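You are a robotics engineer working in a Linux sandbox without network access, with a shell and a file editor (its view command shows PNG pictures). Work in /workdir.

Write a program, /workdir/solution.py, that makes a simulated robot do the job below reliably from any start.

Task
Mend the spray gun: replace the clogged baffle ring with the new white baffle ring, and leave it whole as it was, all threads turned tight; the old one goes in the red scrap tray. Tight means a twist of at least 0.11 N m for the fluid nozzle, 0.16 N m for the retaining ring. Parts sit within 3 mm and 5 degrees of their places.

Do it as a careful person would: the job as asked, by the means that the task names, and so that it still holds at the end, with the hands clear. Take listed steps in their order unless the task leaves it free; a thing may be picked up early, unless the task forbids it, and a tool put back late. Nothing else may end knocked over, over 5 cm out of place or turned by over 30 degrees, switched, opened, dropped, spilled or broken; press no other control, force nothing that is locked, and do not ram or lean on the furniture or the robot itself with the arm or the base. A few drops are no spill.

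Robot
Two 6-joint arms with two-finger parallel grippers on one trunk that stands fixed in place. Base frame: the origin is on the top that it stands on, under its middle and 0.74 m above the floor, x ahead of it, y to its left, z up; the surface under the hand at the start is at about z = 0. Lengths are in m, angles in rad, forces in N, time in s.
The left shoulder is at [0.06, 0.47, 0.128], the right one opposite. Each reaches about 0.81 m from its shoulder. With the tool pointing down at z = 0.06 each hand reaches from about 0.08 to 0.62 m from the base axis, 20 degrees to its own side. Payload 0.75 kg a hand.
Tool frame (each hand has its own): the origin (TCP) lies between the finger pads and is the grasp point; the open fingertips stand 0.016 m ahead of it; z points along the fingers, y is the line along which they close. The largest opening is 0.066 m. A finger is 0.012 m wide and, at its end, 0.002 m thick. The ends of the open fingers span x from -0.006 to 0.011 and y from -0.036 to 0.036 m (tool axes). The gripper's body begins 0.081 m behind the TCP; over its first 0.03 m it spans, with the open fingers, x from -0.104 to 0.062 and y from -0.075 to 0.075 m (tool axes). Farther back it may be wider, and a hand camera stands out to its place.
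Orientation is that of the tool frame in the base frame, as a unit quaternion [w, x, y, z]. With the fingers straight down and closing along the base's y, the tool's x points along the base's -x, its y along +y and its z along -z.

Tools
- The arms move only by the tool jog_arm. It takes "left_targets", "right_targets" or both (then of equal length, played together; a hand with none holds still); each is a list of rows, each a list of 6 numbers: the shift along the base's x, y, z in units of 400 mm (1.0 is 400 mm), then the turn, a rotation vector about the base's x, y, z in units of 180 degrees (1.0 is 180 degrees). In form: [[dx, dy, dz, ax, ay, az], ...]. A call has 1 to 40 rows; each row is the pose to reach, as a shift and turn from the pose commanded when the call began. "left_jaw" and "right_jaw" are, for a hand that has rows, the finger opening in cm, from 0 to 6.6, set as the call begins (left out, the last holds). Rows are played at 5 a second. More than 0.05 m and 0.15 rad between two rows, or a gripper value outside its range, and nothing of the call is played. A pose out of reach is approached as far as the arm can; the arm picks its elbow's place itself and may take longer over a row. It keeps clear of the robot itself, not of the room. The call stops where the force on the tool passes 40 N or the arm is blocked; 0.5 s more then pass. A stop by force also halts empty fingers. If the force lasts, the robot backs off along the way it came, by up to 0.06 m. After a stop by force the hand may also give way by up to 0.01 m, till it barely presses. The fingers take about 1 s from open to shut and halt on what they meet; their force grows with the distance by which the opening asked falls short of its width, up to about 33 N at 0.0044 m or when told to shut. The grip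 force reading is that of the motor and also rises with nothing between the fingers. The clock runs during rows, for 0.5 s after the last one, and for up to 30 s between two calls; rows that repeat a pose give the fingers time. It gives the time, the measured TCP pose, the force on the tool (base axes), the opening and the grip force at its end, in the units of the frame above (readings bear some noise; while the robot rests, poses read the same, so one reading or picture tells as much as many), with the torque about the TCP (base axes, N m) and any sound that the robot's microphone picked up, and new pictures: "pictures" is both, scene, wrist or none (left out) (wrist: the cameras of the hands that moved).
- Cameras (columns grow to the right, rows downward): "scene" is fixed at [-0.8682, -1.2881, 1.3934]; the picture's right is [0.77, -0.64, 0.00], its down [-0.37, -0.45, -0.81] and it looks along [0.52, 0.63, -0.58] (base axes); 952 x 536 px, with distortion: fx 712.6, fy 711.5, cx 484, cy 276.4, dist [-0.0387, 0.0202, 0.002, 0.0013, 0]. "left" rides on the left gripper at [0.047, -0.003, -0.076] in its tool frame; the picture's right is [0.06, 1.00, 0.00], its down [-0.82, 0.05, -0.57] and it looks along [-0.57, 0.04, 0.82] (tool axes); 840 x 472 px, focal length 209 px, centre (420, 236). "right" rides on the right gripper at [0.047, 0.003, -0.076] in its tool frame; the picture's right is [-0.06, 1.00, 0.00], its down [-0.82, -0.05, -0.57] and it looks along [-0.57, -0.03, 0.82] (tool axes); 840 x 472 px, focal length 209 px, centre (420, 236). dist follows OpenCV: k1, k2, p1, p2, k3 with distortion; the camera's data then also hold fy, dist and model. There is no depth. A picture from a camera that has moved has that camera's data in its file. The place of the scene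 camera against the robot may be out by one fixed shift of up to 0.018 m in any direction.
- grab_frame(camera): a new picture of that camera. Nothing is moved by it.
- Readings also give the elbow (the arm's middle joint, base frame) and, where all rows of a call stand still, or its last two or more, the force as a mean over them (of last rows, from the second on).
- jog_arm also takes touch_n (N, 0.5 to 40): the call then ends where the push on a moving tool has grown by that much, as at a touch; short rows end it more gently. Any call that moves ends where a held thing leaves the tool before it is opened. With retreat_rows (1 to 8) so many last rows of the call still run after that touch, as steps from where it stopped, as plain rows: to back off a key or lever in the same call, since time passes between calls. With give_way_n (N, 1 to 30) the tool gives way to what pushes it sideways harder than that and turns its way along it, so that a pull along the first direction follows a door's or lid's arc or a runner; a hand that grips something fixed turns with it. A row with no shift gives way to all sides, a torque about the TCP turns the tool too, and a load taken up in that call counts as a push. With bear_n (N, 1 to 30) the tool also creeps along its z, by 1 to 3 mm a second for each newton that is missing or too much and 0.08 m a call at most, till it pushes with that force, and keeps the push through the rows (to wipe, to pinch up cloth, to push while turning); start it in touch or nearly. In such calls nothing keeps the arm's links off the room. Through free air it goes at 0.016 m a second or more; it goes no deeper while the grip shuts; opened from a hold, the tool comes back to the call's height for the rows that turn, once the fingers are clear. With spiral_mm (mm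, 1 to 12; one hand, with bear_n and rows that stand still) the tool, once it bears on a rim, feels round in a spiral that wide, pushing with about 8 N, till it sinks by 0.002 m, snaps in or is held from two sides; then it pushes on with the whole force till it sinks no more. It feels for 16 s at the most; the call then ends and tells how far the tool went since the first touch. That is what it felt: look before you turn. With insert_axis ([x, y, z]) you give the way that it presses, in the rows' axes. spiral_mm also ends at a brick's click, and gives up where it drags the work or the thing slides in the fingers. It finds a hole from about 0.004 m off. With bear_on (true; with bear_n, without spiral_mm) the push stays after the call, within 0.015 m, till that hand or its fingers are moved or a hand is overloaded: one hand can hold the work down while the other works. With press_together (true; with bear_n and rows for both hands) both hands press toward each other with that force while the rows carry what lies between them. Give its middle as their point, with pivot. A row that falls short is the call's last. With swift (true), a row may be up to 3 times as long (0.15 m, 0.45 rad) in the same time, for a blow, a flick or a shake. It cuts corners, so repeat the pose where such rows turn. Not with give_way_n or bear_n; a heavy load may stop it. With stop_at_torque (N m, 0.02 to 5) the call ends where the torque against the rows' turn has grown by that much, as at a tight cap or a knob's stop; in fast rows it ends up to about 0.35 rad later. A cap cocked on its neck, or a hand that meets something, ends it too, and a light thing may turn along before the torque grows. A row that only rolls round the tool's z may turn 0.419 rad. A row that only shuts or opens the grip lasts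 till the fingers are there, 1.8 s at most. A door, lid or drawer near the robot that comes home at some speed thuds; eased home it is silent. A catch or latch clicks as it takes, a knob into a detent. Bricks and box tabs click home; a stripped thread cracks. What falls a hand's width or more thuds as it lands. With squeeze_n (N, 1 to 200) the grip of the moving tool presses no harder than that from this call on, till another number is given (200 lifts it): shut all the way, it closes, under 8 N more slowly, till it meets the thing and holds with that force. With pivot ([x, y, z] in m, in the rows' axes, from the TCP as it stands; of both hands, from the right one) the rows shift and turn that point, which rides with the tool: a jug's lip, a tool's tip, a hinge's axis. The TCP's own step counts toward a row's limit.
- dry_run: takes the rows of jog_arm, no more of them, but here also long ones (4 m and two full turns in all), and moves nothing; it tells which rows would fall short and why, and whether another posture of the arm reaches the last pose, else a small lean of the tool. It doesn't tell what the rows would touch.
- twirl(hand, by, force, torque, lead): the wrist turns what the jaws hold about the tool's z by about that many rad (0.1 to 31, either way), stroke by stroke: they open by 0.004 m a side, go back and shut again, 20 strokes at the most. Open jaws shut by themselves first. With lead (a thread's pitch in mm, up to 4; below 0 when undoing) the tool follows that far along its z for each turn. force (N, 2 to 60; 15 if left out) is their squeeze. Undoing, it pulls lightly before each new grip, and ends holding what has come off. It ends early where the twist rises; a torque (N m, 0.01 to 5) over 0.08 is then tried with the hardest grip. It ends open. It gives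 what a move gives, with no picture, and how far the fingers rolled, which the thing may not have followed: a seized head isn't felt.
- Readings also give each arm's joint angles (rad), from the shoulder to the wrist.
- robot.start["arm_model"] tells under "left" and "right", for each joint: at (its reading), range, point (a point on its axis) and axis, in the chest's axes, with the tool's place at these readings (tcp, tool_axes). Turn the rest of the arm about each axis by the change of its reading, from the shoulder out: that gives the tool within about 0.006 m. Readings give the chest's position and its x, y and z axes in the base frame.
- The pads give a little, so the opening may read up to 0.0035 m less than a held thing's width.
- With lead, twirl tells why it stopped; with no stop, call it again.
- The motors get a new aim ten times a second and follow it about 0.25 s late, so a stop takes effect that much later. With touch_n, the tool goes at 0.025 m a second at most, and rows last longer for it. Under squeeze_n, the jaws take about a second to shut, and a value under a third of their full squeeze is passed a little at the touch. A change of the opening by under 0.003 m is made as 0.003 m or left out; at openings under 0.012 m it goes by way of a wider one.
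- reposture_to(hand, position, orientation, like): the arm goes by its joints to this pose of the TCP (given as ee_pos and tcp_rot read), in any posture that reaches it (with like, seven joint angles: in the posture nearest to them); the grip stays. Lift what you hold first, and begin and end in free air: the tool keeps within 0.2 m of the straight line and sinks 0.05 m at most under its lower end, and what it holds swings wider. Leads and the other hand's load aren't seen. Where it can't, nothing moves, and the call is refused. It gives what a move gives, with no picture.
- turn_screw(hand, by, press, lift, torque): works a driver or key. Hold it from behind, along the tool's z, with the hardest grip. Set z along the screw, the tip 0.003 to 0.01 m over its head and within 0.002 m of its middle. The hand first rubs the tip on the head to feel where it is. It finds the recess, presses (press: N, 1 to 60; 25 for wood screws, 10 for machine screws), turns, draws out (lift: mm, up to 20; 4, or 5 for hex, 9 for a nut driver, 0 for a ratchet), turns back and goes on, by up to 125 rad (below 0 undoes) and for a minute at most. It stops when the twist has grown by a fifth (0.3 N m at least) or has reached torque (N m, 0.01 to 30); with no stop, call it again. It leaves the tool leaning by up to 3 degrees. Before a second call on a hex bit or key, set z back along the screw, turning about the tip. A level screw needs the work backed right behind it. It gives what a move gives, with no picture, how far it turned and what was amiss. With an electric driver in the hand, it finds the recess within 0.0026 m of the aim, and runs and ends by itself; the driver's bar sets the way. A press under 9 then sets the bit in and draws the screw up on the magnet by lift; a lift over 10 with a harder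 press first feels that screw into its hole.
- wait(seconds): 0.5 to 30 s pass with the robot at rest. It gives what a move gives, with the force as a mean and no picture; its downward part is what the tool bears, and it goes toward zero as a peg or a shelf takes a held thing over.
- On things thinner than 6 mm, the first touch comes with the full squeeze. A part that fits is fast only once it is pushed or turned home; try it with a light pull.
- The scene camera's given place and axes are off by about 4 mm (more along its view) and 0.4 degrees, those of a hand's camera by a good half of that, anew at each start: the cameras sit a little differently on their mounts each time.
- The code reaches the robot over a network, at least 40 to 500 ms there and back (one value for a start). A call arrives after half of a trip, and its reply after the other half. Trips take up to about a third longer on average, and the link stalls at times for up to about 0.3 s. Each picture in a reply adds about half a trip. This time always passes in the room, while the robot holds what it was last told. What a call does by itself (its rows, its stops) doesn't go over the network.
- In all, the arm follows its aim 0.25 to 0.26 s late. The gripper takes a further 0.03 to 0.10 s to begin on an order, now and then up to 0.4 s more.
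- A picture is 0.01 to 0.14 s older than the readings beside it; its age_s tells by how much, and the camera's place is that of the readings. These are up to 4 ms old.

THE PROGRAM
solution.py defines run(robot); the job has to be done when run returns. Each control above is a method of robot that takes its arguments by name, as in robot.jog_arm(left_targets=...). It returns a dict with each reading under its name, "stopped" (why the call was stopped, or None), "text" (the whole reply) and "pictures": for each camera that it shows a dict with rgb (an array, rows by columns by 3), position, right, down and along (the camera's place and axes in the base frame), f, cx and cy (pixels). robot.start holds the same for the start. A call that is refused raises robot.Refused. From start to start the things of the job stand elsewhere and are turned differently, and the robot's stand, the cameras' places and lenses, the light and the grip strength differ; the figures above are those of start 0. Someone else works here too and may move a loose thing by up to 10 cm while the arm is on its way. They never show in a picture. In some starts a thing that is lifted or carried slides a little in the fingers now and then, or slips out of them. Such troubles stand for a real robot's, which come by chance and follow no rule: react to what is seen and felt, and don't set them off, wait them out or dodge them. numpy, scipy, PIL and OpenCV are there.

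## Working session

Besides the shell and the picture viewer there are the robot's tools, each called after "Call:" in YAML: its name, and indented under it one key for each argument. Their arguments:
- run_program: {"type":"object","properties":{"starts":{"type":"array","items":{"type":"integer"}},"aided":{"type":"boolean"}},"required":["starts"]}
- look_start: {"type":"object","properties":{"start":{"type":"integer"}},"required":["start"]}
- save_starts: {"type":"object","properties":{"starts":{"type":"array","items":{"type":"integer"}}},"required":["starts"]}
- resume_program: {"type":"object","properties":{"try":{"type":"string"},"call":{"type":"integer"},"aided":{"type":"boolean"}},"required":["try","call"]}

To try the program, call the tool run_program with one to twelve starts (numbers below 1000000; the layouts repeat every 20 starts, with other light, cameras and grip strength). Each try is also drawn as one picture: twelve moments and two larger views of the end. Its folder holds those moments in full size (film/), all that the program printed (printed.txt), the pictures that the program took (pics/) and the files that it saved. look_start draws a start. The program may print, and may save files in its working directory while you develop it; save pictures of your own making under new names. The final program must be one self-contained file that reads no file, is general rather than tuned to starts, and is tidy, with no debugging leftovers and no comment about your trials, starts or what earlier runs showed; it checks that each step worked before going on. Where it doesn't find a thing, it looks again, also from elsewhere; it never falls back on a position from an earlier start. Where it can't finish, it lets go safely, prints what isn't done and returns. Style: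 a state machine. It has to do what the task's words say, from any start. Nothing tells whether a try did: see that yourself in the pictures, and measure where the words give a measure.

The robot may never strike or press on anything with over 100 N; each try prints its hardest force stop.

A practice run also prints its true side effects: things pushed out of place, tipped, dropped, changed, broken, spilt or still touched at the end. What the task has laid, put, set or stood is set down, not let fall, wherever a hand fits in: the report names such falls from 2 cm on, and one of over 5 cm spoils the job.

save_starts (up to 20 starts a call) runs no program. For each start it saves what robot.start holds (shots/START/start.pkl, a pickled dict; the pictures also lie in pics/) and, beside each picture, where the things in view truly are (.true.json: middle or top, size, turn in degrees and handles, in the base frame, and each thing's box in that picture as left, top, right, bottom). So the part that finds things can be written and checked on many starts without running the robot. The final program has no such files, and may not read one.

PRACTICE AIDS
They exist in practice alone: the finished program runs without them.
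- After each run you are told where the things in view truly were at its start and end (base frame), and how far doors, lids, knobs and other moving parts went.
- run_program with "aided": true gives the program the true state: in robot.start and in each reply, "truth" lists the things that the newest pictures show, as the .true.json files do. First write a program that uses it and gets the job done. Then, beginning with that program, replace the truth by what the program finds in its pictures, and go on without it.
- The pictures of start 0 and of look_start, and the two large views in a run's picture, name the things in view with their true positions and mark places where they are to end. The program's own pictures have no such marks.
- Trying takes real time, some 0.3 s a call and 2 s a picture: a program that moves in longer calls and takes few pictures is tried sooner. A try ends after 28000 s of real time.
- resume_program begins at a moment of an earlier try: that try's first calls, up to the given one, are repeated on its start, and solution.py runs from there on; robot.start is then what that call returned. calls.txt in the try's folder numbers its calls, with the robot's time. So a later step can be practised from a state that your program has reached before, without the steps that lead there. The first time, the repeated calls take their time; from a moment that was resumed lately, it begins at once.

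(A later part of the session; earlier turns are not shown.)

```bash
cd /workdir && cat src/45_eye.py src/50_shop.py
```

```text
class Hand(Arm):
    """An arm with its camera. The arm's readings are off by an amount that depends on its posture,
    so the hand keeps its corrections station by station."""

    GIVE = [0, 1.5 * DEG, 2 * DEG, 1.5 * MM, 0.4 * MM, 1.2 * MM]       # how a part may settle between the pads

    def __init__(self, robot, side):
        super().__init__(robot, side)
        self.mount, self.mounts = MOUNTS[side], []
        self.station, self.corrections = None, {}
        self.bearing = self.error                               # the error at the last thorough look
        self.part = self.held = None                            # what it holds, and its body in the tool frame
        self.slid = False

    @property
    def camera(self):
        return self.pose @ self.mount

    def switch(self, station):
        self.corrections[self.station] = self.error, self.sag.copy()
        self.station = station
        self.error, self.sag = self.corrections.get(station, (self.error, self.sag))

    def view(self):
        """A new picture, with the fingers and what they hold measured and covered."""
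        view = View(self.robot.grab_frame(camera=self.side)['pictures'][self.side])
        view.cover_fingers(self.mount, self.gap)
        if self.held:
            self.measure_held(view)
            view.cover(self.mount, self.held)
        return view

    def calibrate(self):
        """Find how the camera sits on its mount from the outline of the open fingers. Light and background
        can mislead, so this tells of success only once two pictures agree."""
        view = self.view()
        view.covered[:] = 0
        fingers = Body([Finger(1, self.gap), Finger(-1, self.gap)], Pose())
        mount = view.fit(MOUNTS[self.side], Pose(), slack(0.15, 0.15, 2, 3), [fingers], COARSE)
        if fingers.seen(0.6, 20):
            self.mounts.append((fingers.support / fingers.edges, mount))
            share, self.mount = max(self.mounts, key=lambda entry: entry[0])
            return share > 0.85 and sum(np.linalg.norm(other.t - self.mount.t) < MM for _, other in self.mounts) > 1
        return False

    def hold(self, part, pose):
        """Note that the fingers have shut on a part that lay at a pose: they have drawn it square to the pads."""
        inside = self.pose.inv() @ pose
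        inside = inside.nudged(np.r_[np.cross(inside.R[:, 2], unit(inside.R[:, 2] * [1, 0, 1])), 0, -inside.t[1], 0])
        self.part, self.held, self.slid = part, Body(part.body(pose).solids, inside, self.GIVE), False
        self.held.prior = inside

    def measure_held(self, view):
        """Follow the held part as it settles between the pads; where it fits badly, see if it has slid."""
        def sought(solids, pose, reach, prior=None):
            reach = np.array([0, 0, 0, reach[0], 0, reach[1]]) * MM
            twist, score = view.search(self.mount, [Body(solids, pose)], reach, slack(1, 1, 0.7, 1))
            body = Body(solids, pose.nudged(twist), self.GIVE)
            body.prior = prior or body.pose
            return score, body

        def fitted(body):
            view.fit(Pose(), self.mount, slack(), [body], FINE)
            return body

        pose, shape, middle = self.held.pose, self.part.shape, Pose(t=self.held.pose(self.part.middle))
        body = fitted(sought(self.held.solids, pose, (2, 1), self.held.prior)[1])
        if not body.seen(0.7, 15):
            stayed = fitted(sought(shape, body.pose, (2, 2))[1])
            swung = [middle @ Pose(rot([0, angle * DEG, 0])) @ middle.inv() @ pose for angle in range(-42, 43, 6)]
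            moved = fitted(max((sought(shape, other, (12, 12)) for other in swung), key=lambda guess: guess[0])[1])
            if moved.seen(0.65, 20) and moved.support / moved.edges > stayed.support / (stayed.edges + 1) + 0.33:
                body, self.slid = moved, True
        if body.seen(0.4, 12):
            self.held = body

    def locate(self, view, station, known=None, sure=False):
        """Look for a station all over a picture. Gives its pose or None, and corrects the tool's tilt and height.
        `sure` tells that the pose at which it was known before is beyond doubt."""
        self.error = self.error * [1, 1, 0, 0, 0, 1]
        guesses, fits = [], []
        for patch in view.blobs(self.camera, station.colour, station.mark[2], 150)[:4]:
            centre = np.median(patch, axis=0)
            on_bench = 0.03 < centre[0] < 0.47 and abs(centre[1]) < 0.55
            if on_bench and (not known or np.linalg.norm(centre - known.t) < 0.22):
                for yaw in np.arange(0, station.period, 10 * DEG):
                    body = Body(station.solids, Pose.upright(*centre - rot(UP * yaw) @ station.mark, yaw))
                    twist, score = view.search(self.camera, [body], slack(xy=48), slack(xy=6), span=4.5)
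                    guesses.append((score, body.pose.nudged(twist)))
        guesses = [pose for _, pose in sorted(guesses, key=lambda guess: -guess[0])[:6]]
        play = slack(3, 0, 0, 6)
        for pose in guesses + ([known] if known else []):
            body = Body(station.solids, pose, slack(0, 10, 40))
            body.pose = pose.nudged(view.search(self.camera, [body], slack(0, 6, 16), slack(0, 2, 2), span=2)[0])
            tool = view.fit(self.pose, self.mount, play, [body], MEDIUM if pose is known else COARSE[2:])
            if body.seen(0.38, 25):
                surprise = ((tool.twist_from(self.pose) / (play + 1e-3)) ** 2).sum()
                crowned = view.search(tool @ self.mount, [Body(station.crown, body.pose)], slack(xy=12), slack(xy=1))[1]
                as_before = sure and abs(wrap(body.pose.yaw - known.yaw, station.period)) < 20 * DEG
                merit = 60 * max(0, crowned) + 20 * as_before + 5 * (pose is known) - 2 * surprise
                fits.append((body.support - 0.4 * body.edges + merit, body.pose, tool))
        if not fits:
            return None
        _, pose, tool = max(fits, key=lambda fit: fit[0])
        self.error = self.bearing = tool.twist_from(self.read)
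        return pose


# ---------------------------------------------------------------- workshop

PLAY = {FINE[0]: slack(0.15, 0.3, 1, 1), MEDIUM[0]: slack(1, 1, 3, 3), COARSE[0]: slack(3, 2, 12, 6)}


class Workshop:
    """The two hands, what is known of the things on the bench, and how to look at them."""

    CRUISE = 0.24
    LEAFLET_TOP, LEAFLET_SLOPE = 0.265, 0.36
    FIXTURES = [(np.array(top), radius) for *top, radius in           # the robot's mast and the feet of its arms
                [(0, 0, 0.08, 0.05), (-0.02, 0, 0.7, 0.025), (0, 0.47, 0.17, 0.09), (0, -0.47, 0.17, 0.09)]]
    LOOKOUTS = [(0.18, 0.12, 0), (0.18, 0.3, 0), (0.32, 0.2, 0), (0.2, 0.0, 60), (0.25, 0.25, 90), (0.1, 0.25, 0)]

    def __init__(self, robot):
        self.robot = robot
        self.right, self.left = self.hands = Hand(robot, 'right'), Hand(robot, 'left')
        self.bodies = {BENCH: Body([], Pose())}     # station or part: its body
        self.places = {}                            # part: its station, the hand that holds it, or None if lost
        self.sure = set()                           # the stations on which a part has been seen
        self.leaflet = np.zeros((0, 2))             # points of the bench that the upright leaflet shuts off

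    def other(self, hand):
        return self.left if hand is self.right else self.right

    def parts_at(self, place):
        return [part for part in self.places if self.places[part] is place]

    def note(self, part, place, pose):
        self.places[part], self.bodies[part] = place, part.body(pose)

    def middle(self, part):
        return self.bodies[part].pose(part.middle)

    def neighbours(self, part):
        """The other parts that lie about, or did when they were last seen."""
        return [other for other in self.places if other is not part and self.bodies[other].pose.t[2] < 0.05]

    def on_gun(self, z, yaw=0.0):
        return self.bodies[GUN].pose @ Pose.upright(0, 0, z, yaw)

    def support(self, point):
        """Where a part at a point of the bench would belong, and at what height it would lie."""
        for station in (BOARD, TRAY, GUN):
            plate, local = station.solids[0], self.bodies[station].pose.inv()(point)
            if station is BOARD and np.linalg.norm((local - PIN)[:2]) < 6 * MM:
                return BOARD, PIN[2]
            if (plate.low < local)[:2].all() and (local < plate.high)[:2].all():
                return BENCH if station is GUN else station, station.floor
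        return BENCH, 0.0

    def clearance(self, part, point):
        """The room between a part at a point of the bench and the other things there."""
        others = [(self.middle(other), other.radius) for other in self.neighbours(part)] + self.FIXTURES
        if part is not NEW_BAFFLE:
            others.append((self.bodies[BOARD].pose(PIN), PIN_RADIUS))
        if self.support(point)[0] is BENCH and len(self.leaflet):
            others.append((self.leaflet[np.linalg.norm(self.leaflet - point[:2], axis=1).argmin()], 20 * MM))
        return min(np.linalg.norm(middle[:2] - point[:2]) - radius for middle, radius in others) - part.radius

    # -- looking

    def sight(self, hand, station):
        """Take a picture and place the station by it, with all that is on it."""
        if station is BENCH:
            self.level(hand)
            return True
        known = self.bodies[station].pose if station in self.bodies else None
        pose = hand.locate(hand.view(), station, known, station in self.sure)
        if pose and known:
            pose = Pose.upright(*pose.t, known.yaw + wrap(pose.yaw - known.yaw, station.period))
            for part in self.parts_at(station):
                self.bodies[part].pose = pose @ known.inv() @ self.bodies[part].pose
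        if pose:
            self.bodies[station] = Body(station.solids, pose)
        return pose is not None

    def level(self, hand):
        """Over the bare bench, what is in sight of the stations tells the hand's tilt and height."""
        stations = [Body(station.solids, self.bodies[station].pose, slack(0, 4, 12)) for station in (GUN, BOARD, TRAY)]
        tool = hand.view().fit(hand.pose, hand.mount, slack(1, 0, 0, 3), stations, COARSE)
        if sum(body.support for body in stations) > 30:
            hand.error = hand.bearing = tool.twist_from(hand.read)

    def find_leaflet(self, hand):
        """Level the hand by any station in sight, and note what is seen of the leaflet."""
        view = hand.view()
        any(hand.locate(view, station) for station in (GUN, BOARD, TRAY))
        for patch in view.blobs(hand.camera, 'paper', 0, 3000):
            points = np.unique(patch[:, :2].round(2), axis=0)
            self.leaflet = np.vstack([self.leaflet, points[(abs(points - [0.44, 0]) < [0.17, 0.42]).all(axis=1)]])

    def lookouts(self, hand):
        """Take the hand to one place after another from which it sees its side of the bench."""
        mirror = 1 if hand is self.left else -1
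        self.retire(self.other(hand))
        for x, y, heading in self.LOOKOUTS:
            pose = Pose(downward(-mirror * heading * DEG), [x, mirror * y, 0.27])
            if hand.reach(pose) is not None:
                hand.glide(pose)
                yield

    def find(self, hand, station):
        """Look for a station from where the hand is, then from elsewhere."""
        if not any(self.sight(hand, station) for _ in itertools.chain([None], self.lookouts(hand))):
            raise Trouble(f'the {station.name} is not to be seen')

    def look(self, hand, focus=None, reaches=MEDIUM):
        """Correct the hand's pose against its station; measure the part in focus and tell if it is seen."""
        view, station = hand.view(), hand.station
        base, target = self.bodies[station], [self.bodies[focus]] if focus else []
        parts = self.parts_at(station)
        others = [self.bodies[part] for part in parts if part is not focus]
        if station is GUN:
            others.insert(0, Body(POST if parts else NECK, base.pose))
        else:
            others = [body.shadow() for body in others]
        fixed, veil = [base] + others, [body.shadow() for body in target]

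        def fitted(bodies, schedule, start):
            prior = hand.read.nudged(hand.bearing) if reaches is FINE else hand.pose
            return view.fit(prior, hand.mount, PLAY[reaches[0]], bodies, schedule, start)

        if reaches is FINE:
            tool = fitted(fixed + veil, FINE, hand.pose)
        else:
            options = []
            for start in (hand.pose, fitted([base] + [body.shadow() for body in others] + veil, reaches, hand.pose)):
                if station is GUN:
                    start = self.centre_head(view, start, hand.mount, others + target, reaches is COARSE)
                tool = fitted(fixed + (target if station is GUN else veil), MEDIUM[2:], start)
                support = sum(body.support for body in fixed + target)
                options.append((support - 2 * len(options), base.seen(0.3, 10), tool))
            _, steady, tool = max(options, key=lambda option: option[0])
            if not steady and station is not BENCH:
                raise Trouble(f'the {station.name} is not where it was')
        seen = False
        if focus:
            body, before = target[0], target[0].pose
            self.aim_at(view, tool @ hand.mount, focus, fixed, reaches is FINE)
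            closer = fitted(fixed + target, FINE, tool)
            self.vouch(view, closer @ hand.mount, focus, body)
            seen = body.seen(0.3 if station is GUN else 0.4 * focus.contrast, 12)
            body.slack, body.prior = slack(), None
            tool, body.pose = (closer, body.pose) if seen else (tool, before)
            self.sure |= {station} if seen else set()
        hand.error = tool.twist_from(hand.read)
        if reaches is not FINE:
            hand.bearing = hand.error
        return seen

    @staticmethod
    def centre_head(view, tool, mount, head, wide):
        """The vice alone leaves the tilt in doubt: swing the tool about its foot till the head fits too."""
        for reach, step, span in [(slack(7, z=6), slack(0.4, z=3), 2)] * wide + [(slack(1.2), slack(0.2), 1)]:
            twist, score = view.search(tool @ mount, head, reach, step, span=span)
            if score > 0.2:
                tool = head[0].pose @ head[0].pose.nudged(twist).inv() @ tool
        return tool

    def aim_at(self, view, camera, part, others, fine):
        """Give a part its slack, and bring its outline close to where the picture shows it."""
        body = self.bodies[part]
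        turn = bool(part.period or part.on_side(body.pose)) * (6 if fine else 21)
        if self.places[part] is GUN:
            body.pose = body.prior = Pose.upright(*self.on_gun(body.pose.t[2]).t, body.pose.yaw)
            body.slack = slack(0.5, turn, 0.2, 0.7 if fine else 2)
            reach = slack(0, turn, 0.5, 1.5 if fine else 6)
< truncated lines 279-295 >
... self.places[part] = None
            raise Trouble(f'the {part.name} is not where it was')

    def spot(self, hand, part, near=False):
        """Search the bench under the camera for a part, or just near to where it was, and note how it lies."""
        view, camera, guesses, fits = hand.view(), hand.camera, {tilt: [] for tilt in part.postures}, []
        scenery = [self.bodies[GUN].shadow()]
        self.cover_known(view, camera, part)
        centre = self.middle(part) if near else (camera.t + hand.pose.t) / 2
        for tile in grid(slack(xy=30 if near else 150), slack(xy=30)):
            point = centre + tile[3:]
            point[2] = self.support(point)[1]
            for R in part.turns():
                body = part.body(part.resting(R, point))
                twist, score = view.search(camera, [body], slack(xy=16), slack(xy=2), scenery, span=1.5)
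                guesses[part.posture(body.pose)].append((score, R, point + twist[3:]))
        for candidates in guesses.values():
            taken = []
            for _, R, point in sorted(candidates, key=lambda guess: -guess[0]):
                if len(taken) == 6:
                    break
                if self.plausible(part, point) and sum(np.linalg.norm(point - other) < 6 * MM for other in taken) < 2:
                    taken.append(point)
                    body = part.body(part.resting(R, np.r_[point[:2], self.support(point)[1]]))
                    turn = 20 if part.on_side(body.pose) else part.period / 2 / DEG
                    twist, _ = view.search(camera, [body], slack(0, turn, 4), slack(1, 5, 0.8), scenery)
                    body.pose, body.slack = body.pose.nudged(twist), slack(0, turn / 4, 3, 3)
                    view.fit(hand.pose, hand.mount, slack(), [body] + scenery, FINE)
                    self.vouch(view, camera, part, body)
                    if body.seen(0.5 * part.contrast, 24):
                        as_before = 3 * near * body.pose.R[:, 2] @ self.bodies[part].pose.R[:, 2]
                        fits.append((body.support - 0.4 * part.contrast * body.edges + as_before, body.pose))
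        if fits:
            pose = max(fits, key=lambda fit: fit[0])[1]
            place, z = self.support(pose(part.middle))
            ray, level = pose(part.middle) - camera.t, part.resting(pose.R, UP * z)(part.middle)[2]
            self.note(part, place, pose.shifted(ray * ((level - camera.t[2]) / ray[2] - 1)))
        return bool(fits)

    def plausible(self, part, point):
        """Whether a part can have come to lie at a point of the bench. Only scrap gets near the tray's walls."""
        by_tray = (abs(self.bodies[TRAY].pose.inv()(point)) < TRAY.solids[0].high + 8 * MM)[:2].all()
        return (0 < point[0] < 0.5 and abs(point[1]) < 0.6 and self.clearance(part, point) > -8 * MM
                and (part is OLD_BAFFLE or not by_tray))

    def cover_known(self, view, camera, part):
        """Mask the edges that belong to other things than the part."""
        for station in (BOARD, TRAY, GUN):
            view.paint(camera.inv()(self.bodies[station].pose(station.solids[0].hull)), None)
        for other in self.neighbours(part):
            view.paint(camera.inv()(self.bodies[other].pose(other.hull)), edge=5)
        for patch in view.blobs(camera, 'paper', 0, 3000):
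            if np.median(patch[:, 0]) > 0.35:
                view.paint(camera.inv()(patch))
        if part is not NEW_BAFFLE:
            pin = [circle(8) * PIN_RADIUS + PIN + UP * z for z in (-6 * MM, 6 * MM)]
            view.paint(camera.inv()(self.bodies[BOARD].pose(np.vstack(pin))), edge=5)

    def review(self, hand):
        """See that the parts at the hand's station are still in their places; look round for those that are not."""
        for part in self.parts_at(hand.station):
            if not self.look(hand, part, COARSE) and self.bodies[part].edges > 25 and not self.spot(hand, part):
                self.places[part] = None

    def confirm(self, hand, part):
        """Look at a spotted part from other sides till two views agree on how it lies."""
        for _ in range(3):
            before, middle = self.bodies[part].pose, self.middle(part)
            if not (self.hover(hand, middle, hand.pose.yaw + 90 * DEG, 0.12) and self.spot(hand, part, near=True)):
                break
            pose = self.bodies[part].pose
            if (part.posture(pose) == part.posture(before) and abs(pose.R[:, 2] @ before.R[:, 2]) > 0.9
                    and np.linalg.norm(self.middle(part) - middle) < 0.02):
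                return True
        return False

    def on_head(self, hand, part):
        """See whether a lost part has slid back onto the gun's head."""
        yaw = self.bodies[part].pose.yaw
        for z in np.arange(part.rest, part.clear, 10 * MM):
            self.note(part, GUN, Pose.upright(*self.on_gun(z).t, yaw))
            if self.look(hand, part, COARSE) and self.bodies[part].seen(0.55, 20):
                return True
        return False

    def perched(self, hand, part, share):
        """See from several sides whether a lost part hangs askew on the gun's head, and note how."""
        start, shots = hand.pose, []
        for forward, aside in [(0, 0), (0.03, 0.045), (0.03, -0.045), (-0.02, 0.045), (-0.02, -0.045)]:
            tool = start.shifted(rot(UP * start.yaw) @ [forward, aside, abs(aside) / 2])
            if not shots or len(shots) < 3 and self.ease(hand, tool) < 5:
                hand.glide(tool)
                self.look(hand, reaches=COARSE)
                shots.append((hand.view(), hand.camera))
        body = max(self.hangings(shots, part), key=lambda body: body.support - share * body.edges)
        self.places[part], self.bodies[part] = PERCH, body
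        return len(shots) > 1 and body.support > share * body.edges + 6

    def hangings(self, shots, part):
        """The likeliest ways in which some views show a part on the gun's head, with their support in all."""
        def at(pose):
            return Body(part.solids if pose.tilt < 25 * DEG else part.figure, pose, slack(1, 1, 0.4, 0.4))

        centre, guesses = self.on_gun((part.home + part.clear) / 2 + 3 * MM).t + part.middle, []
        reach = slack(xy=18, z=(part.clear - part.home) / 2 / MM + 6)
        for tilt in np.array([8, 20, 34, 50, 68, 90, 115, 140, 165]) * DEG:
            for axis in circle(int(4 + 14 * np.sin(tilt))):
                R = rot(axis * tilt) @ rot(UP * self.bodies[part].pose.yaw)
                pose = Pose(R, centre - R @ part.middle)
                twist, score = search(shots, [at(pose)], reach, slack(xy=3, z=3), span=3)
                guesses.append((score, pose.nudged(twist)))
        scenery = [self.bodies[other].shadow() for other in self.parts_at(GUN)]
        for _, pose in sorted(guesses, key=lambda guess: -guess[0])[:10]:
            for reach, step in [(slack(8, 8, 2, 2), slack(8, 8, 1, 2)), (slack(3, 3, 1, 1), slack(3, 3, 0.5, 1))] * 2:
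                pose = pose.nudged(search(shots, [at(pose)], reach, step, scenery, span=step[5] / MM)[0])
            body = Body(at(pose).solids, pose)
            for view, camera in shots:
                view.fit(camera, Pose(), slack(), [fitted := at(pose)] + scenery, FINE)
                body.support, body.edges = body.support + fitted.support, body.edges + fitted.edges
            yield body

    def seek(self, hand, part):
        """Search for a lost part: where it was last, then ever farther from there, then with the other hand."""
        def found(outcome):
            if not outcome:
                self.note(part, None, last)
            return outcome

        def take_bearings(seeker):
            self.rise(seeker)
            seeker.jaws(0.066)
            self.visit_gun(seeker, part)

        last = self.bodies[part].pose
        over_head = np.linalg.norm(last.t - self.on_gun(part.clear + 0.02).t) < 0.08
        points = [last.t + step[3:] for step in grid(slack(xy=800), slack(xy=100))]
        points = [point for point in points if 0.06 < point[0] < 0.42 and abs(point[1]) < 0.55]
        for seeker in (hand, self.other(hand)):
            take_bearings(seeker)
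            if over_head and seeker is hand and found(self.on_head(hand, part) or self.perched(hand, part, 0.6)):
                return
            for point in sorted(points, key=lambda point: np.linalg.norm(point - last.t)):
                if found(self.hover(seeker, point, 0.0) and self.spot(seeker, part) and self.confirm(seeker, part)):
                    return
        take_bearings(hand)
        if not found(self.perched(hand, part, 0.35)):
            raise Trouble(f'the {part.name} is nowhere to be seen')

    # -- getting about

    def rise(self, hand):
        """Go straight up, out of harm's way, as far as the arm reaches."""
        for z in np.arange(self.CRUISE, hand.pose.t[2] + 0.005, -0.005):
            target = Pose(hand.pose.R, [*hand.pose.t[:2], z])
            joints = hand.reach(target)
            if joints is not None and joints[2] > 0.55:
                return hand.glide(target)

    @staticmethod
    def travel(hand, pose):
        """Go to a pose without sinking before the hand is over it."""
        over = Pose(pose.R, [*pose.t[:2], hand.pose.t[2]])
        if over.t[2] > pose.t[2] and np.linalg.norm(over.t - hand.pose.t) > 0.04 and hand.reach(over) is not None:
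            hand.glide(over)
        hand.glide(pose)

    def retire(self, hand):
        """Take a hand to its own side of the bench."""
        home = hand.shoulder * [0, 0.9, 0] + [0.25, 0, 0.29]
        if np.linalg.norm(hand.pose.t - home) > 0.04:
            self.rise(hand)
            hand.switch(None)
            hand.glide(Pose(downward(0), home))

    def visit(self, hand, station, vantage):
        """Go to the pose `vantage()` over a station, and take bearings there."""
        if hand.station is not station:
            self.retire(self.other(hand))
            self.rise(hand)
            hand.switch(station)
        elif np.linalg.norm((vantage().t - hand.pose.t)[:2]) > 0.01:
            self.rise(hand)
        for _ in range(3):
            self.travel(hand, vantage())
            self.find(hand, station)
            if np.linalg.norm(vantage().t - hand.pose.t) < 0.035:
                return
        raise Trouble(f'the {hand.side} hand does not get over the {station.name}')

    def hover(self, hand, point, heading, leeway=0.0):
        """Bring the hand to a new view of a point of the bench, and tell if it could: as low, as near to a heading
        and as straight over the point as there is room, within a leeway."""
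        shifts = [shift for shift in grid(slack(xy=120), slack(xy=40))[:, 3:] if np.linalg.norm(shift) <= leeway]
        options = itertools.product(shifts, (0.1, 0.16, self.CRUISE), np.array([0, 1, -1, 2, -2, 3, -3, 4]) * 45 * DEG)
        for shift, z, turn in sorted(options, key=lambda way: np.linalg.norm(way[0]) + way[1] + 0.01 * abs(way[2])):
            low, high = (Pose(downward(heading + turn), [*(point + shift)[:2], level]) for level in (z, self.CRUISE))
            fresh = hand.station is not BENCH or np.linalg.norm((low @ hand.mount).t - hand.camera.t) > 0.04
            if fresh and not self.crowding(low, RING) and self.ease(hand, low) + self.ease(hand, high) < 3:
                self.retire(self.other(hand))
                self.rise(hand)
                hand.switch(BENCH)
                hand.glide(high)
                hand.glide(low)
                self.level(hand)
                return True
        return False

    def ease(self, hand, pose):
        """What speaks against a tool pose: an elbow or a wrist near its stops, or standing out
        toward the end of the bench. Infinite out of reach."""
        joints = hand.reach(pose)
        if joints is None:
            return np.inf
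        excess = [abs(joints[2] - 1.7) - 0.9, abs(joints[5]) - 2.6, joints[4] - 2.05,
                  10 * (abs(hand.elbow(joints)[1]) - 0.55), 10 * (abs(pose(UP * -0.12)[1]) - 0.41)]
        return 10 * np.maximum(excess, 0).sum()

    def strain_at_gun(self, hand, pose):
        """`ease`, and how badly the camera sees the vice: it is best seen to one side of the hand,
        and leaves the picture as the camera's side of the hand goes down."""
        aslant = abs(wrap(pose.yaw - self.bodies[GUN].pose.yaw - np.pi))
        return self.ease(hand, pose) + abs(aslant - 90 * DEG) / (45 * DEG) + 10 * max(0, -pose.R[2, 0] - 0.25)

    def stance(self, hand, part):
        """The heading and the least lean with which a hand works on a part at the gun."""
        best = (np.inf,)
        for lean in np.array([0, -8, 8, -16, 16, -24, 24, -32, -40]) * DEG:
            for heading in HEADINGS if best[0] > abs(lean) / (8 * DEG) else []:
                pose = Pose(downward(heading, lean), self.on_gun(part.clear + 0.04).t)
                best = min(best, (self.strain_at_gun(hand, pose) + abs(lean) / (8 * DEG), heading, lean))
        if best[0] == np.inf:
            raise Trouble(f'the gun is out of reach for the {hand.side} arm')
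        return best[1:]

    def visit_gun(self, hand, part):
        stance = self.stance(hand, part)
        self.visit(hand, GUN, lambda: Pose(downward(*stance), self.on_gun(part.clear + 0.04).t))
        return stance

    def crowding(self, pose, part):
        """How far the gripper at a pose cuts into a margin around the gun, the other parts, the leaflet
        and the robot's own posts."""
        half = part.width / 2 / MM + 7
        probes = [[3, half, 14, 4], [2, half + 6, -4, 10], [0, half + 14, -22, 16], [0, 65, -95, 15], [50, 0, -85, 20],
                  [-92, 0, -97, 16], [-55, 0, -97, 16], [0, 0, -150, 40], [0, 0, -200, 45]]
        probes = np.array(probes + [[x, -y, z, r] for x, y, z, r in probes[:4]]) * MM
        points = pose(probes[:, :3])
        gun = self.bodies[GUN].pose
        posts = [(gun([x * MM, 0, top * MM]), radius * MM)
                 for x, top, radius in [(0, 191, 25), (22, 125, 22), (-40, 112, 20), (-82, 112, 50), (-130, 95, 22)]]
        posts += [(np.r_[self.middle(other)[:2], self.bodies[other].pose(other.hull)[:, 2].max()], other.radius)
                  for other in self.neighbours(part)]
        posts.append((self.bodies[BOARD].pose(PIN + UP * 7 * MM), PIN_RADIUS * (part is not NEW_BAFFLE)))
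        posts = self.FIXTURES + ([] if self.places.get(part) is PERCH else posts)
        gaps = [np.maximum(np.linalg.norm((points - top)[:, :2], axis=1) - radius, points[:, 2] - top[2])
                for top, radius in posts]
        if len(self.leaflet):
            feet = points[:, None, :2] - points[:, None, 2:] * [self.LEAFLET_SLOPE, 0]
            nearest = np.linalg.norm(feet - self.leaflet, axis=2).min(axis=1)
            gaps.append(np.maximum(nearest, points[:, 2] - self.LEAFLET_TOP))
        return max(0, 12 * MM - (gaps - probes[:, 3]).min()) / (3 * MM)
```

```bash
cd /workdir && cat src/60_job.py
```

```text
# --------------------------------------------------------------------- job

class Job(Workshop):
    """The steps of the job. Each first sees whether it is still needed, so it can be begun again."""

    CARRY_N, TURN_N = 25, 200           # squeeze
    CRAMPED = 6                         # crowding at which the hand would touch something
    STROKE = 2.6                        # the wrist rolls this far to either side of its middle

    def survey(self):
        for hand in self.hands:
            hand.anchor(Pose(downward(0), hand.read.t))
            hand.jaws(0.066)
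        for hand in self.hands:
            if not any(hand.calibrate() for _ in itertools.chain([None], self.lookouts(hand))) and not hand.mounts:
                raise Trouble(f'the {hand.side} camera does not show its fingers')
            self.find_leaflet(hand)
        self.find(self.right, GUN)
        self.find(self.right, BOARD)
        self.retire(self.left)
        self.find(self.left, TRAY)
        for part in (OLD_BAFFLE, NOZZLE, CAP, RING):
            self.note(part, GUN, self.on_gun(part.home))
        self.visit(self.right, BOARD, lambda: Pose(downward(0), self.bodies[BOARD].pose.t + UP * 0.2))
        self.find_leaflet(self.right)
        board = self.bodies[BOARD]
        self.right.glide(Pose(downward(0), board.pose.t + UP * 0.12))
        self.look(self.right, reaches=COARSE)
        view = self.right.view()
        ends = view.project(self.right.camera.inv()(board.pose([PIN, PIN * [-1, -1, 1]])))
        wood = view.sample(cv2.blur(view.material('wood'), (9, 9)), ends[None])[0]
        board.pose = board.pose @ Pose.upright(0, 0, 0, np.pi * wood.argmin())
        self.note(NEW_BAFFLE, BOARD, board.pose @ Pose(t=PIN))
        self.review(self.right)

    # -- grasping and setting down

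    def grip(self, hand, part, squeeze):
        hand.jaws(0, squeeze)
        if not -2.8 * MM < hand.gap - part.width < 2 * MM:
            hand.jaws(part.width + 14 * MM)
            raise Trouble(f'the fingers did not shut on the {part.name}')

    def pick(self, hand, part, lean=None):
        """Take a part from where it is and lift it clear. `lean` is given where the part is to go onto the gun."""
        def grasp(lift):
            return part.grasp(self.bodies[part].pose, heading, lean).shifted(UP * lift)

        place = self.places[part]
        if place is hand:
            return
        if place is GUN:
            heading, lean = self.visit_gun(hand, part)
        else:
            cost, heading, lean = self.approach(hand, part, lean)
            if cost == np.inf:
                raise Trouble(f'there is no way to take the {part.name}')
            self.visit(hand, GUN if place is PERCH else place, lambda: self.vantage(grasp(0), place))
        hand.jaws(part.width + 16 * MM)
        if hand.station is not GUN:
            hand.glide(grasp(0.06))
        if place is BENCH:
            self.level(hand)
        self.watch(hand, part, COARSE)
        if place is BENCH and self.crowding(grasp(0), part) > self.CRAMPED + 1:
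            raise Trouble(f'the {part.name} does not lie as it seemed to')
        for lift in (22 * MM, 10 * MM, 0):
            hand.settle(grasp(lift), 2.5 if lift else 1.2)
            self.watch(hand, part)
        hand.settle(grasp(0))
        self.grip(hand, part, self.CARRY_N)
        hand.hold(part, self.bodies[part].pose)
        self.places[part] = hand
        self.lift(hand, part)
        self.check_grip(hand, part)

    def lift(self, hand, part):
        """Raise the held part in small steps till it is clear of what it stood on."""
        start = hand.pose
        way = part.clear - (start @ hand.held.pose).t[2] if hand.station is GUN else 8 * MM
        for lift in np.arange(4 * MM, way + 6 * MM, 6 * MM):
            hand.trim(start.shifted(UP * lift))
            if hand.pose.t[2] < start.t[2] + lift - 10 * MM:
                self.release(hand, part)
                raise Trouble(f'the {part.name} is stuck')

    def vantage(self, tool, station):
        """The pose from which to come down to a tool pose. The board and the tray are best seen straight down."""
        if station in (BENCH, PERCH):
            return Pose(tool.R, [*tool.t[:2], self.CRUISE if station is BENCH else tool.t[2] + 0.04])
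        return Pose(downward(tool.yaw), [*tool.t[:2], 0.2])

    def approach(self, hand, part, gun_lean):
        """The cost, heading and lean for taking a part that lies about: clear of its neighbours, and such that
        it can then be put onto the gun or stood upright."""
        pose, place = self.bodies[part].pose, self.places[part]

        def cost(heading, lean):
            tool = part.grasp(pose, heading, lean)
            inside, crowding = tool.inv() @ pose, self.crowding(tool, part)
            if place is BENCH and crowding > self.CRAMPED or hand.reach(self.vantage(tool, place)) is None:
                return np.inf
            total = crowding + self.ease(hand, tool) + 0.2 * abs(wrap(tool.yaw - 0.7))
            if gun_lean is None:
                lacking = self.righting(part, inside, -np.pi, np.pi) - self.righting(part, inside)
                total += 4 * abs(lacking) + abs(lean + 0.2)
            elif part.period:
                total += self.placing(hand, part, inside)[0]
            return total

        leans = np.array([-37, -25, -12, 0, 15, 30, 45]) * DEG if gun_lean is None else [gun_lean]
        best, heading, lean = min((cost(heading, lean), heading, lean) for heading in HEADINGS for lean in leans)
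        return best, part.grasp(pose, heading, lean).yaw, lean

    @staticmethod
    def righting(part, inside, least=-39 * DEG, most=45 * DEG):
        """The lean of the tool, within limits, at which a held part stands upright. Scrap may lie either way up."""
        lean = np.arctan2(-inside.R[0, 2], -inside.R[2, 2])
        return np.clip(wrap(lean, np.pi) if part is OLD_BAFFLE else lean, least, most)

    def placing(self, hand, part, inside):
        """The best of the turns that a held part may have on the gun, as (cost, turn)."""
        return min((self.strain_at_gun(hand, self.on_gun(part.clear + 0.015, yaw) @ inside.inv())
                    + 2 * bool(part.period and yaw), yaw) for yaw in np.arange(0, 2 * np.pi, part.period or 15 * DEG))

    def check_grip(self, hand, part):
        if abs(hand.gap - part.width) > 4 * MM:
            raise Trouble(f'the {part.name} is no longer between the fingers')
        self.bodies[part].pose = hand.pose @ hand.held.pose

    def release(self, hand, part):
        pose = hand.pose @ hand.held.pose
        hand.jaws(part.width + 14 * MM)
        hand.held = None
        if hand.station is GUN and part.rest < pose.t[2] < part.guided:
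            pose.t[2] = (pose.t[2] + part.rest) / 2
        station = hand.station
        pose = Pose.upright(*pose.t, pose.yaw) if station is GUN else part.settled(pose, station.floor)
        self.note(part, station, pose)

    def free_spot(self, part, station):
        """A place in a station's frame with room for a part, as near to its usual one as may be."""
        spots = grid([0, 0, 0, 0.085, 0.03, 0], [1, 1, 1, 0.017, 0.015, 1])[:, 3:] if station is BOARD else []
        usual = np.array([part.spot, 0, 0])

        def cost(spot):
            room = self.clearance(part, self.bodies[station].pose(spot))
            return np.linalg.norm(spot - usual) + 20 * max(0, 10 * MM - room)

        return min([usual, *spots], key=cost) + UP * station.floor

    def bare_spots(self, part):
        """The places of the bench between the arms where a part would lie by itself."""
        spots = grid([0, 0, 0, 0.14, 0.175, 0], slack(1, 1, 35, 1))[:, 3:] + [0.25, 0, 0]
        return [spot for spot in spots if self.clearance(part, spot) > 0.03
                and all(self.support(spot + out)[1] == 0 for out in circle(8) * (part.radius + 0.025))]

    def set_down(self, hand, part, station):
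        """Lower the held part onto the floor of a station, as nearly upright as the hand can lean.
        On the bench, it is put where the other hand can take it."""
        def over(lift, spot, heading, most=np.pi):
            R = downward(heading, min(self.righting(part, hand.held.pose), most)) @ hand.held.pose.R
            return part.resting(R, self.bodies[station].pose(spot) + UP * lift) @ hand.held.pose.inv()

        def cost(way):
            tool = over(0, *way)
            total = self.crowding(tool, part) + self.ease(hand, tool) + self.ease(hand, self.vantage(tool, station))
            if station is TRAY:
                return total + abs(np.cos(tool.yaw - self.bodies[TRAY].pose.yaw))
            if station is BENCH:
                return total + np.linalg.norm(tool.t - self.other(hand).shoulder) / 0.02
            return total + 0.2 * abs(wrap(tool.yaw - 0.7))

        spots = self.bare_spots(part) if station is BENCH else [self.free_spot(part, station)]
        spot, heading = way = min(itertools.product(spots, HEADINGS), key=cost)
        self.visit(hand, station, lambda: self.vantage(over(0, *way), station))
        self.check_grip(hand, part)
        hand.glide(over(0.06, *way, 10 * DEG))
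        self.look(hand, reaches=COARSE)
        self.review(hand)
        if self.clearance(part, self.bodies[station].pose(spot)) < 3 * MM:
            raise Trouble(f'the place for the {part.name} is taken')
        hand.settle(over(0.015, *way), 3)
        self.look(hand)
        for lift in (8 * MM, 3 * MM):
            hand.trim(over(lift, *way))
        self.look(hand, reaches=FINE)
        hand.trim(over(-1.5 * MM, *way), learn=0)
        self.check_grip(hand, part)
        lean, askew = self.righting(part, hand.held.pose), hand.held.solids is not part.solids
        self.release(hand, part)
        hand.glide(hand.pose.shifted(UP * 0.04))
        if lean > 25 * DEG:
            hand.glide(Pose(downward(heading), self.middle(part) + UP * 0.06))
        if askew:
            self.look(hand, reaches=COARSE)
            self.spot(hand, part, near=True)
        self.watch(hand, part, COARSE)

    def within_reach(self, hand, part):
        """Whether a hand can take a part about as well as the other one."""
        if self.places[part] in (GUN, *self.hands):
            return self.places[part] is not self.other(hand)
        cost = self.approach(hand, part, None)[0]
        return cost < 8 or cost < self.approach(self.other(hand), part, None)[0] + 8

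    def put_away(self, part, station):
        """Bring a part into the tray, or to stand upright on the board, from wherever it is."""
        hand = self.left if station is TRAY else self.right
        for _ in range(6):
            if self.places[part] is None:
                self.seek(hand, part)
            if self.places[part] is station and (station is TRAY or not part.posture(self.bodies[part].pose)):
                return
            if self.within_reach(hand, part):
                self.pick(hand, part)
                self.set_down(hand, part, station)
            else:
                self.pick(self.other(hand), part)
                self.set_down(self.other(hand), part, BENCH)
                self.places[part] = None
        raise Trouble(f'the {part.name} does not stay upright')

    def fit(self, part):
        """Put a part onto the gun's head."""
        hand = self.right
        if self.places[part] is None:
            self.seek(hand, part)
        if self.places[part] is GUN and self.bodies[part].pose.t[2] < part.rest + 3 * MM:
            return
        self.put_away(part, BOARD)
        self.pick(hand, part, self.stance(hand, part)[1])
        yaw = self.placing(hand, part, hand.held.pose)[1]

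        def over(z):
            return self.on_gun(z, yaw) @ hand.held.pose.inv()

        def beside(z):
            """From here the held part does not hide the head."""
            tool = over(z)
            return tool.shifted(rot(UP * tool.yaw) @ [max(0, 0.015 + 0.06 * tool.R[2, 0]), 0, 0])

        def height():
            return (hand.pose @ hand.held.pose).t[2]

        self.visit(hand, GUN, lambda: beside(part.clear + 0.02))
        self.check_grip(hand, part)
        self.look(hand, reaches=COARSE)
        for _ in range(3):
            hand.settle(beside(part.clear + 8 * MM), 3)
            self.look(hand)
            hand.settle(over(part.clear + 8 * MM), 4)
            for _ in range(4):
                self.look(hand, reaches=FINE)
                if hand.miss(over(part.clear)) < 1.6:
                    break
                hand.settle(over(part.clear))
            self.check_grip(hand, part)
            if hand.slid:
                raise Trouble(f'the {part.name} has slid in the fingers')
            catches = 0
            while height() > part.rest + MM and catches < (4 if height() > part.guided else 1):
                before = height()
                hand.trim(over(max(before - 4 * MM, part.rest - 2 * MM)))
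                self.look(hand, reaches=FINE)
                if height() > max(before - 1.5 * MM, part.rest + 1.5 * MM):
                    hand.stir(over(height() - 2 * MM), (1 + 0.5 * catches) * MM)
                    self.look(hand, reaches=FINE)
                catches = catches + 1 if height() > before - 1.5 * MM else 0
            if height() < part.guided:
                self.release(hand, part)
                self.watch(hand, part)
                if self.bodies[part].pose.t[2] > part.rest + 3 * MM:
                    raise Trouble(f'the {part.name} does not settle on the gun')
                return
            for z in np.arange(height() + 4 * MM, part.clear + 0.014, 6 * MM):
                hand.trim(over(z))
        if part is RING:                # a cap that sits askew keeps it off
            self.put_away(RING, BOARD)
            self.put_away(CAP, BOARD)
        raise Trouble(f'the {part.name} does not go onto the gun')

    # -- threads

    def turner(self, part):
        """Bring the hand that can stand straight over the gun to a threaded part."""
        pose = Pose(downward(0), self.on_gun(0.185).t)
        hand = min(self.hands, key=lambda hand: self.ease(hand, pose) + 0.3 * (hand is self.left))
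        if hand.station is not GUN:
            self.visit_gun(hand, part)
        hand.jaws(part.width + 14 * MM)
        self.watch(hand, part, COARSE)
        return hand

    def take_hold(self, hand, part, tips, wrist):
        """Shut the fingers on a part on the gun, with their tips at a height, the wrist at an angle
        and the wrist's axis on the gun's."""
        def centred(lift=0.0):
            return Pose(downward(hand.pose.yaw), self.on_gun(tips + 16 * MM + lift).t)

        if hand.pose.t[2] > centred(0.015).t[2]:
            hand.glide(centred(0.012))
            self.watch(hand, part)
        hand.roll(wrist - hand.joints[5])
        self.watch(hand, part)
        for _ in range(3):
            hand.settle(centred())
            self.watch(hand, part, FINE)
            if hand.miss(centred()) < 1.8:
                break
        if hand.miss(centred()) > 4:
            raise Trouble(f'the {hand.side} hand does not get around the {part.name}')
        self.grip(hand, part, self.TURN_N)

    def take_thread(self, hand, part, wrist):
        self.take_hold(hand, part, self.bodies[part].pose.t[2] + part.tip, wrist)

    def unscrew(self, part):
        """Turn a part till it has risen off its thread, and a little more."""
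        if self.places[part] is not GUN:
            return
        hand = self.turner(part)
        for _ in range(9):
            before = self.bodies[part].pose.t[2]
            self.take_thread(hand, part, self.STROKE)
            hand.roll(-2 * self.STROKE)
            hand.jaws(part.width + 14 * MM)
            self.watch(hand, part)
            if part.rest - 2 * MM < self.bodies[part].pose.t[2] < before + 0.45 * MM:
                return
        raise Trouble(f'the {part.name} does not come loose')

    def tighten(self, part):
        """Screw a part down in short steps till the twist is well over what counts as tight."""
        hand, efforts = self.turner(part), []
        for _ in range(9):
            self.take_thread(hand, part, -self.STROKE)
            hand.roll(0.05, press=2 * MM)
            twists = [0.0]
            while (hand.joints[5] < self.STROKE and min(twists[-2:]) < 1.55 * part.tight
                   and twists[-1] < 2.3 * part.tight):
                hand.roll(0.04 if twists[-1] > 0.045 else 0.13)
                efforts.append(hand.effort())
                twists.append(efforts[-1] - min(np.median(efforts), 0.06))
            hand.roll(-0.02)
            hand.jaws(part.width + 14 * MM)
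            self.watch(hand, part)
            if np.sort(twists)[-3:].mean() > 1.3 * part.tight:
                if self.bodies[part].pose.t[2] > part.home + 2.5 * MM:
                    raise Trouble(f'the {part.name} binds before it is home')
                return
        raise Trouble(f'the {part.name} does not get tight')

    def askew(self, part):
        return wrap(self.bodies[part].pose.yaw - self.bodies[GUN].pose.yaw, part.period)

    def align(self, part):
        """Turn a part that lies loose on the gun till it stands as the head had it."""
        hand = next((hand for hand in self.hands if hand.station is GUN), None) or self.turner(part)
        for _ in range(5):
            self.watch(hand, part)
            if abs(self.askew(part)) < 2 * DEG:
                return
            tips = part.home + part.tip
            if self.places[RING] is GUN:
                tips = self.bodies[RING].pose.t[2] + RING.height + 4 * MM
            hand = self.turner(RING if self.places[RING] is GUN else part)
            self.take_hold(hand, part, tips, np.clip(hand.joints[5], -2.4, 2.4))
            hand.roll(self.askew(part))
            hand.jaws(RING.width + 14 * MM)
        raise Trouble(f'the {part.name} does not stay straight')

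    def loosen(self, part):
        hand = self.turner(part)
        self.take_thread(hand, part, self.STROKE)
        hand.roll(-np.pi)
        hand.jaws(part.width + 14 * MM)

    def check_cap(self):
        self.watch(self.turner(RING), CAP)
        if abs(self.askew(CAP)) > 4 * DEG:
            raise Trouble(f'the {CAP.name} has turned along with the ring')

    def check_tray(self):
        if self.places[OLD_BAFFLE] is TRAY:
            R = downward(self.approach(self.left, OLD_BAFFLE, None)[1])
            self.visit(self.left, TRAY, lambda: Pose(R, self.middle(OLD_BAFFLE) + UP * 0.2))
            self.left.glide(Pose(R, self.middle(OLD_BAFFLE) + UP * 0.08))
            self.review(self.left)
        self.put_away(OLD_BAFFLE, TRAY)

    def finish(self):
        for hand in self.hands:
            self.retire(hand)

    # -- trouble

    def recover(self):
        """Get the hands free, and note what they no longer hold."""
        for hand in self.hands:
            hand.play([hand.aim])
            for part in self.parts_at(hand):
                pose = hand.pose @ hand.held.pose
                if abs(hand.gap - part.width) > 4 * MM:
                    hand.held = None
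                    self.note(part, None, pose)
                elif hand.station is GUN and pose.t[2] < part.guided:
                    self.release(hand, part)
                else:
                    self.lift(hand, part)
            if not hand.held:
                hand.jaws(min(0.066, hand.gap + 14 * MM))
            self.rise(hand)
            if hand.adrift:
                hand.anchor(hand.read)
            hand.switch(None)
            hand.corrections.clear()
        for part in self.parts_at(PERCH):
            self.places[part] = None

    def attempt(self, step, *arguments):
        """Carry out a step and tell if it worked. If not, say why and get ready for the next."""
        for action, given in [(step, arguments)] + [(Job.recover, ())] * 3:
            try:
                action(self, *given)
                return action is step
            except Exception as trouble:
                print(f'Setback: {trouble}')
        return False

    def lower(self, hand, part, station):
        """Without looking, feel the held part down onto a station and let go."""
        spot = self.bodies[station].pose(self.free_spot(part, station))
        hand.glide(Pose(downward(0), spot + UP * 0.2))
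        hand.switch(station)
        tool = part.resting(downward(0) @ hand.held.pose.R, spot) @ hand.held.pose.inv()
        for lift in (0.03, 0.01, 0):
            hand.settle(tool.shifted(UP * lift))
        self.release(hand, part)

    def give_up(self):
        """Set down what the hands hold, and take them away."""
        for hand, step in itertools.product(self.hands, (Job.set_down, Job.lower)):
            for part in self.parts_at(hand):
                self.attempt(step, hand, part, TRAY if hand is self.left else BOARD)
        self.attempt(Job.finish)


# name: (step, its arguments, the next state, the state to go back to after trouble)
STATES = {
    'find the things': (Job.survey, (), 'unscrew the ring', 'find the things'),
    'unscrew the ring': (Job.unscrew, (RING,), 'take off the ring', 'unscrew the ring'),
    'take off the ring': (Job.put_away, (RING, BOARD), 'take off the cap', 'unscrew the ring'),
    'take off the cap': (Job.put_away, (CAP, BOARD), 'unscrew the nozzle', 'take off the cap'),
    'unscrew the nozzle': (Job.unscrew, (NOZZLE,), 'take off the nozzle', 'unscrew the nozzle'),
    'take off the nozzle': (Job.put_away, (NOZZLE, BOARD), 'scrap the old baffle', 'unscrew the nozzle'),
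    'scrap the old baffle': (Job.put_away, (OLD_BAFFLE, TRAY), 'fit the new baffle', 'scrap the old baffle'),
    'fit the new baffle': (Job.fit, (NEW_BAFFLE,), 'align the new baffle', 'fit the new baffle'),
    'align the new baffle': (Job.align, (NEW_BAFFLE,), 'fit the nozzle', 'fit the new baffle'),
    'fit the nozzle': (Job.fit, (NOZZLE,), 'tighten the nozzle', 'fit the nozzle'),
    'tighten the nozzle': (Job.tighten, (NOZZLE,), 'fit the cap', 'fit the nozzle'),
    'fit the cap': (Job.fit, (CAP,), 'fit the ring', 'fit the cap'),
    'fit the ring': (Job.fit, (RING,), 'align the cap', 'fit the cap'),
    'align the cap': (Job.align, (CAP,), 'tighten the ring', 'fit the ring'),
    'tighten the ring': (Job.tighten, (RING,), 'check the cap', 'fit the ring'),
    'check the cap': (Job.check_cap, (), 'check the tray', 'loosen the ring'),
    'loosen the ring': (Job.loosen, (RING,), 'align the cap', 'loosen the ring'),
    'check the tray': (Job.check_tray, (), 'clear the hands', 'check the tray'),
    'clear the hands': (Job.finish, (), None, 'clear the hands'),
}
PATIENCE = 6        # setbacks in one state


def work(job, state):
    setbacks = collections.Counter()
    while state:
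        step, arguments, following, fallback = STATES[state]
        if job.attempt(step, *arguments):
            state = following
        elif setbacks[state] < PATIENCE:
            setbacks[state] += 1
            state = fallback
        else:
            job.give_up()
            undone = [state]
            while STATES[undone[-1]][2]:
                undone.append(STATES[undone[-1]][2])
            print('Not done:', ', '.join(undone))
            return
    print('The spray gun is mended.')


def run(robot):
    work(Job(robot), 'find the things')
```

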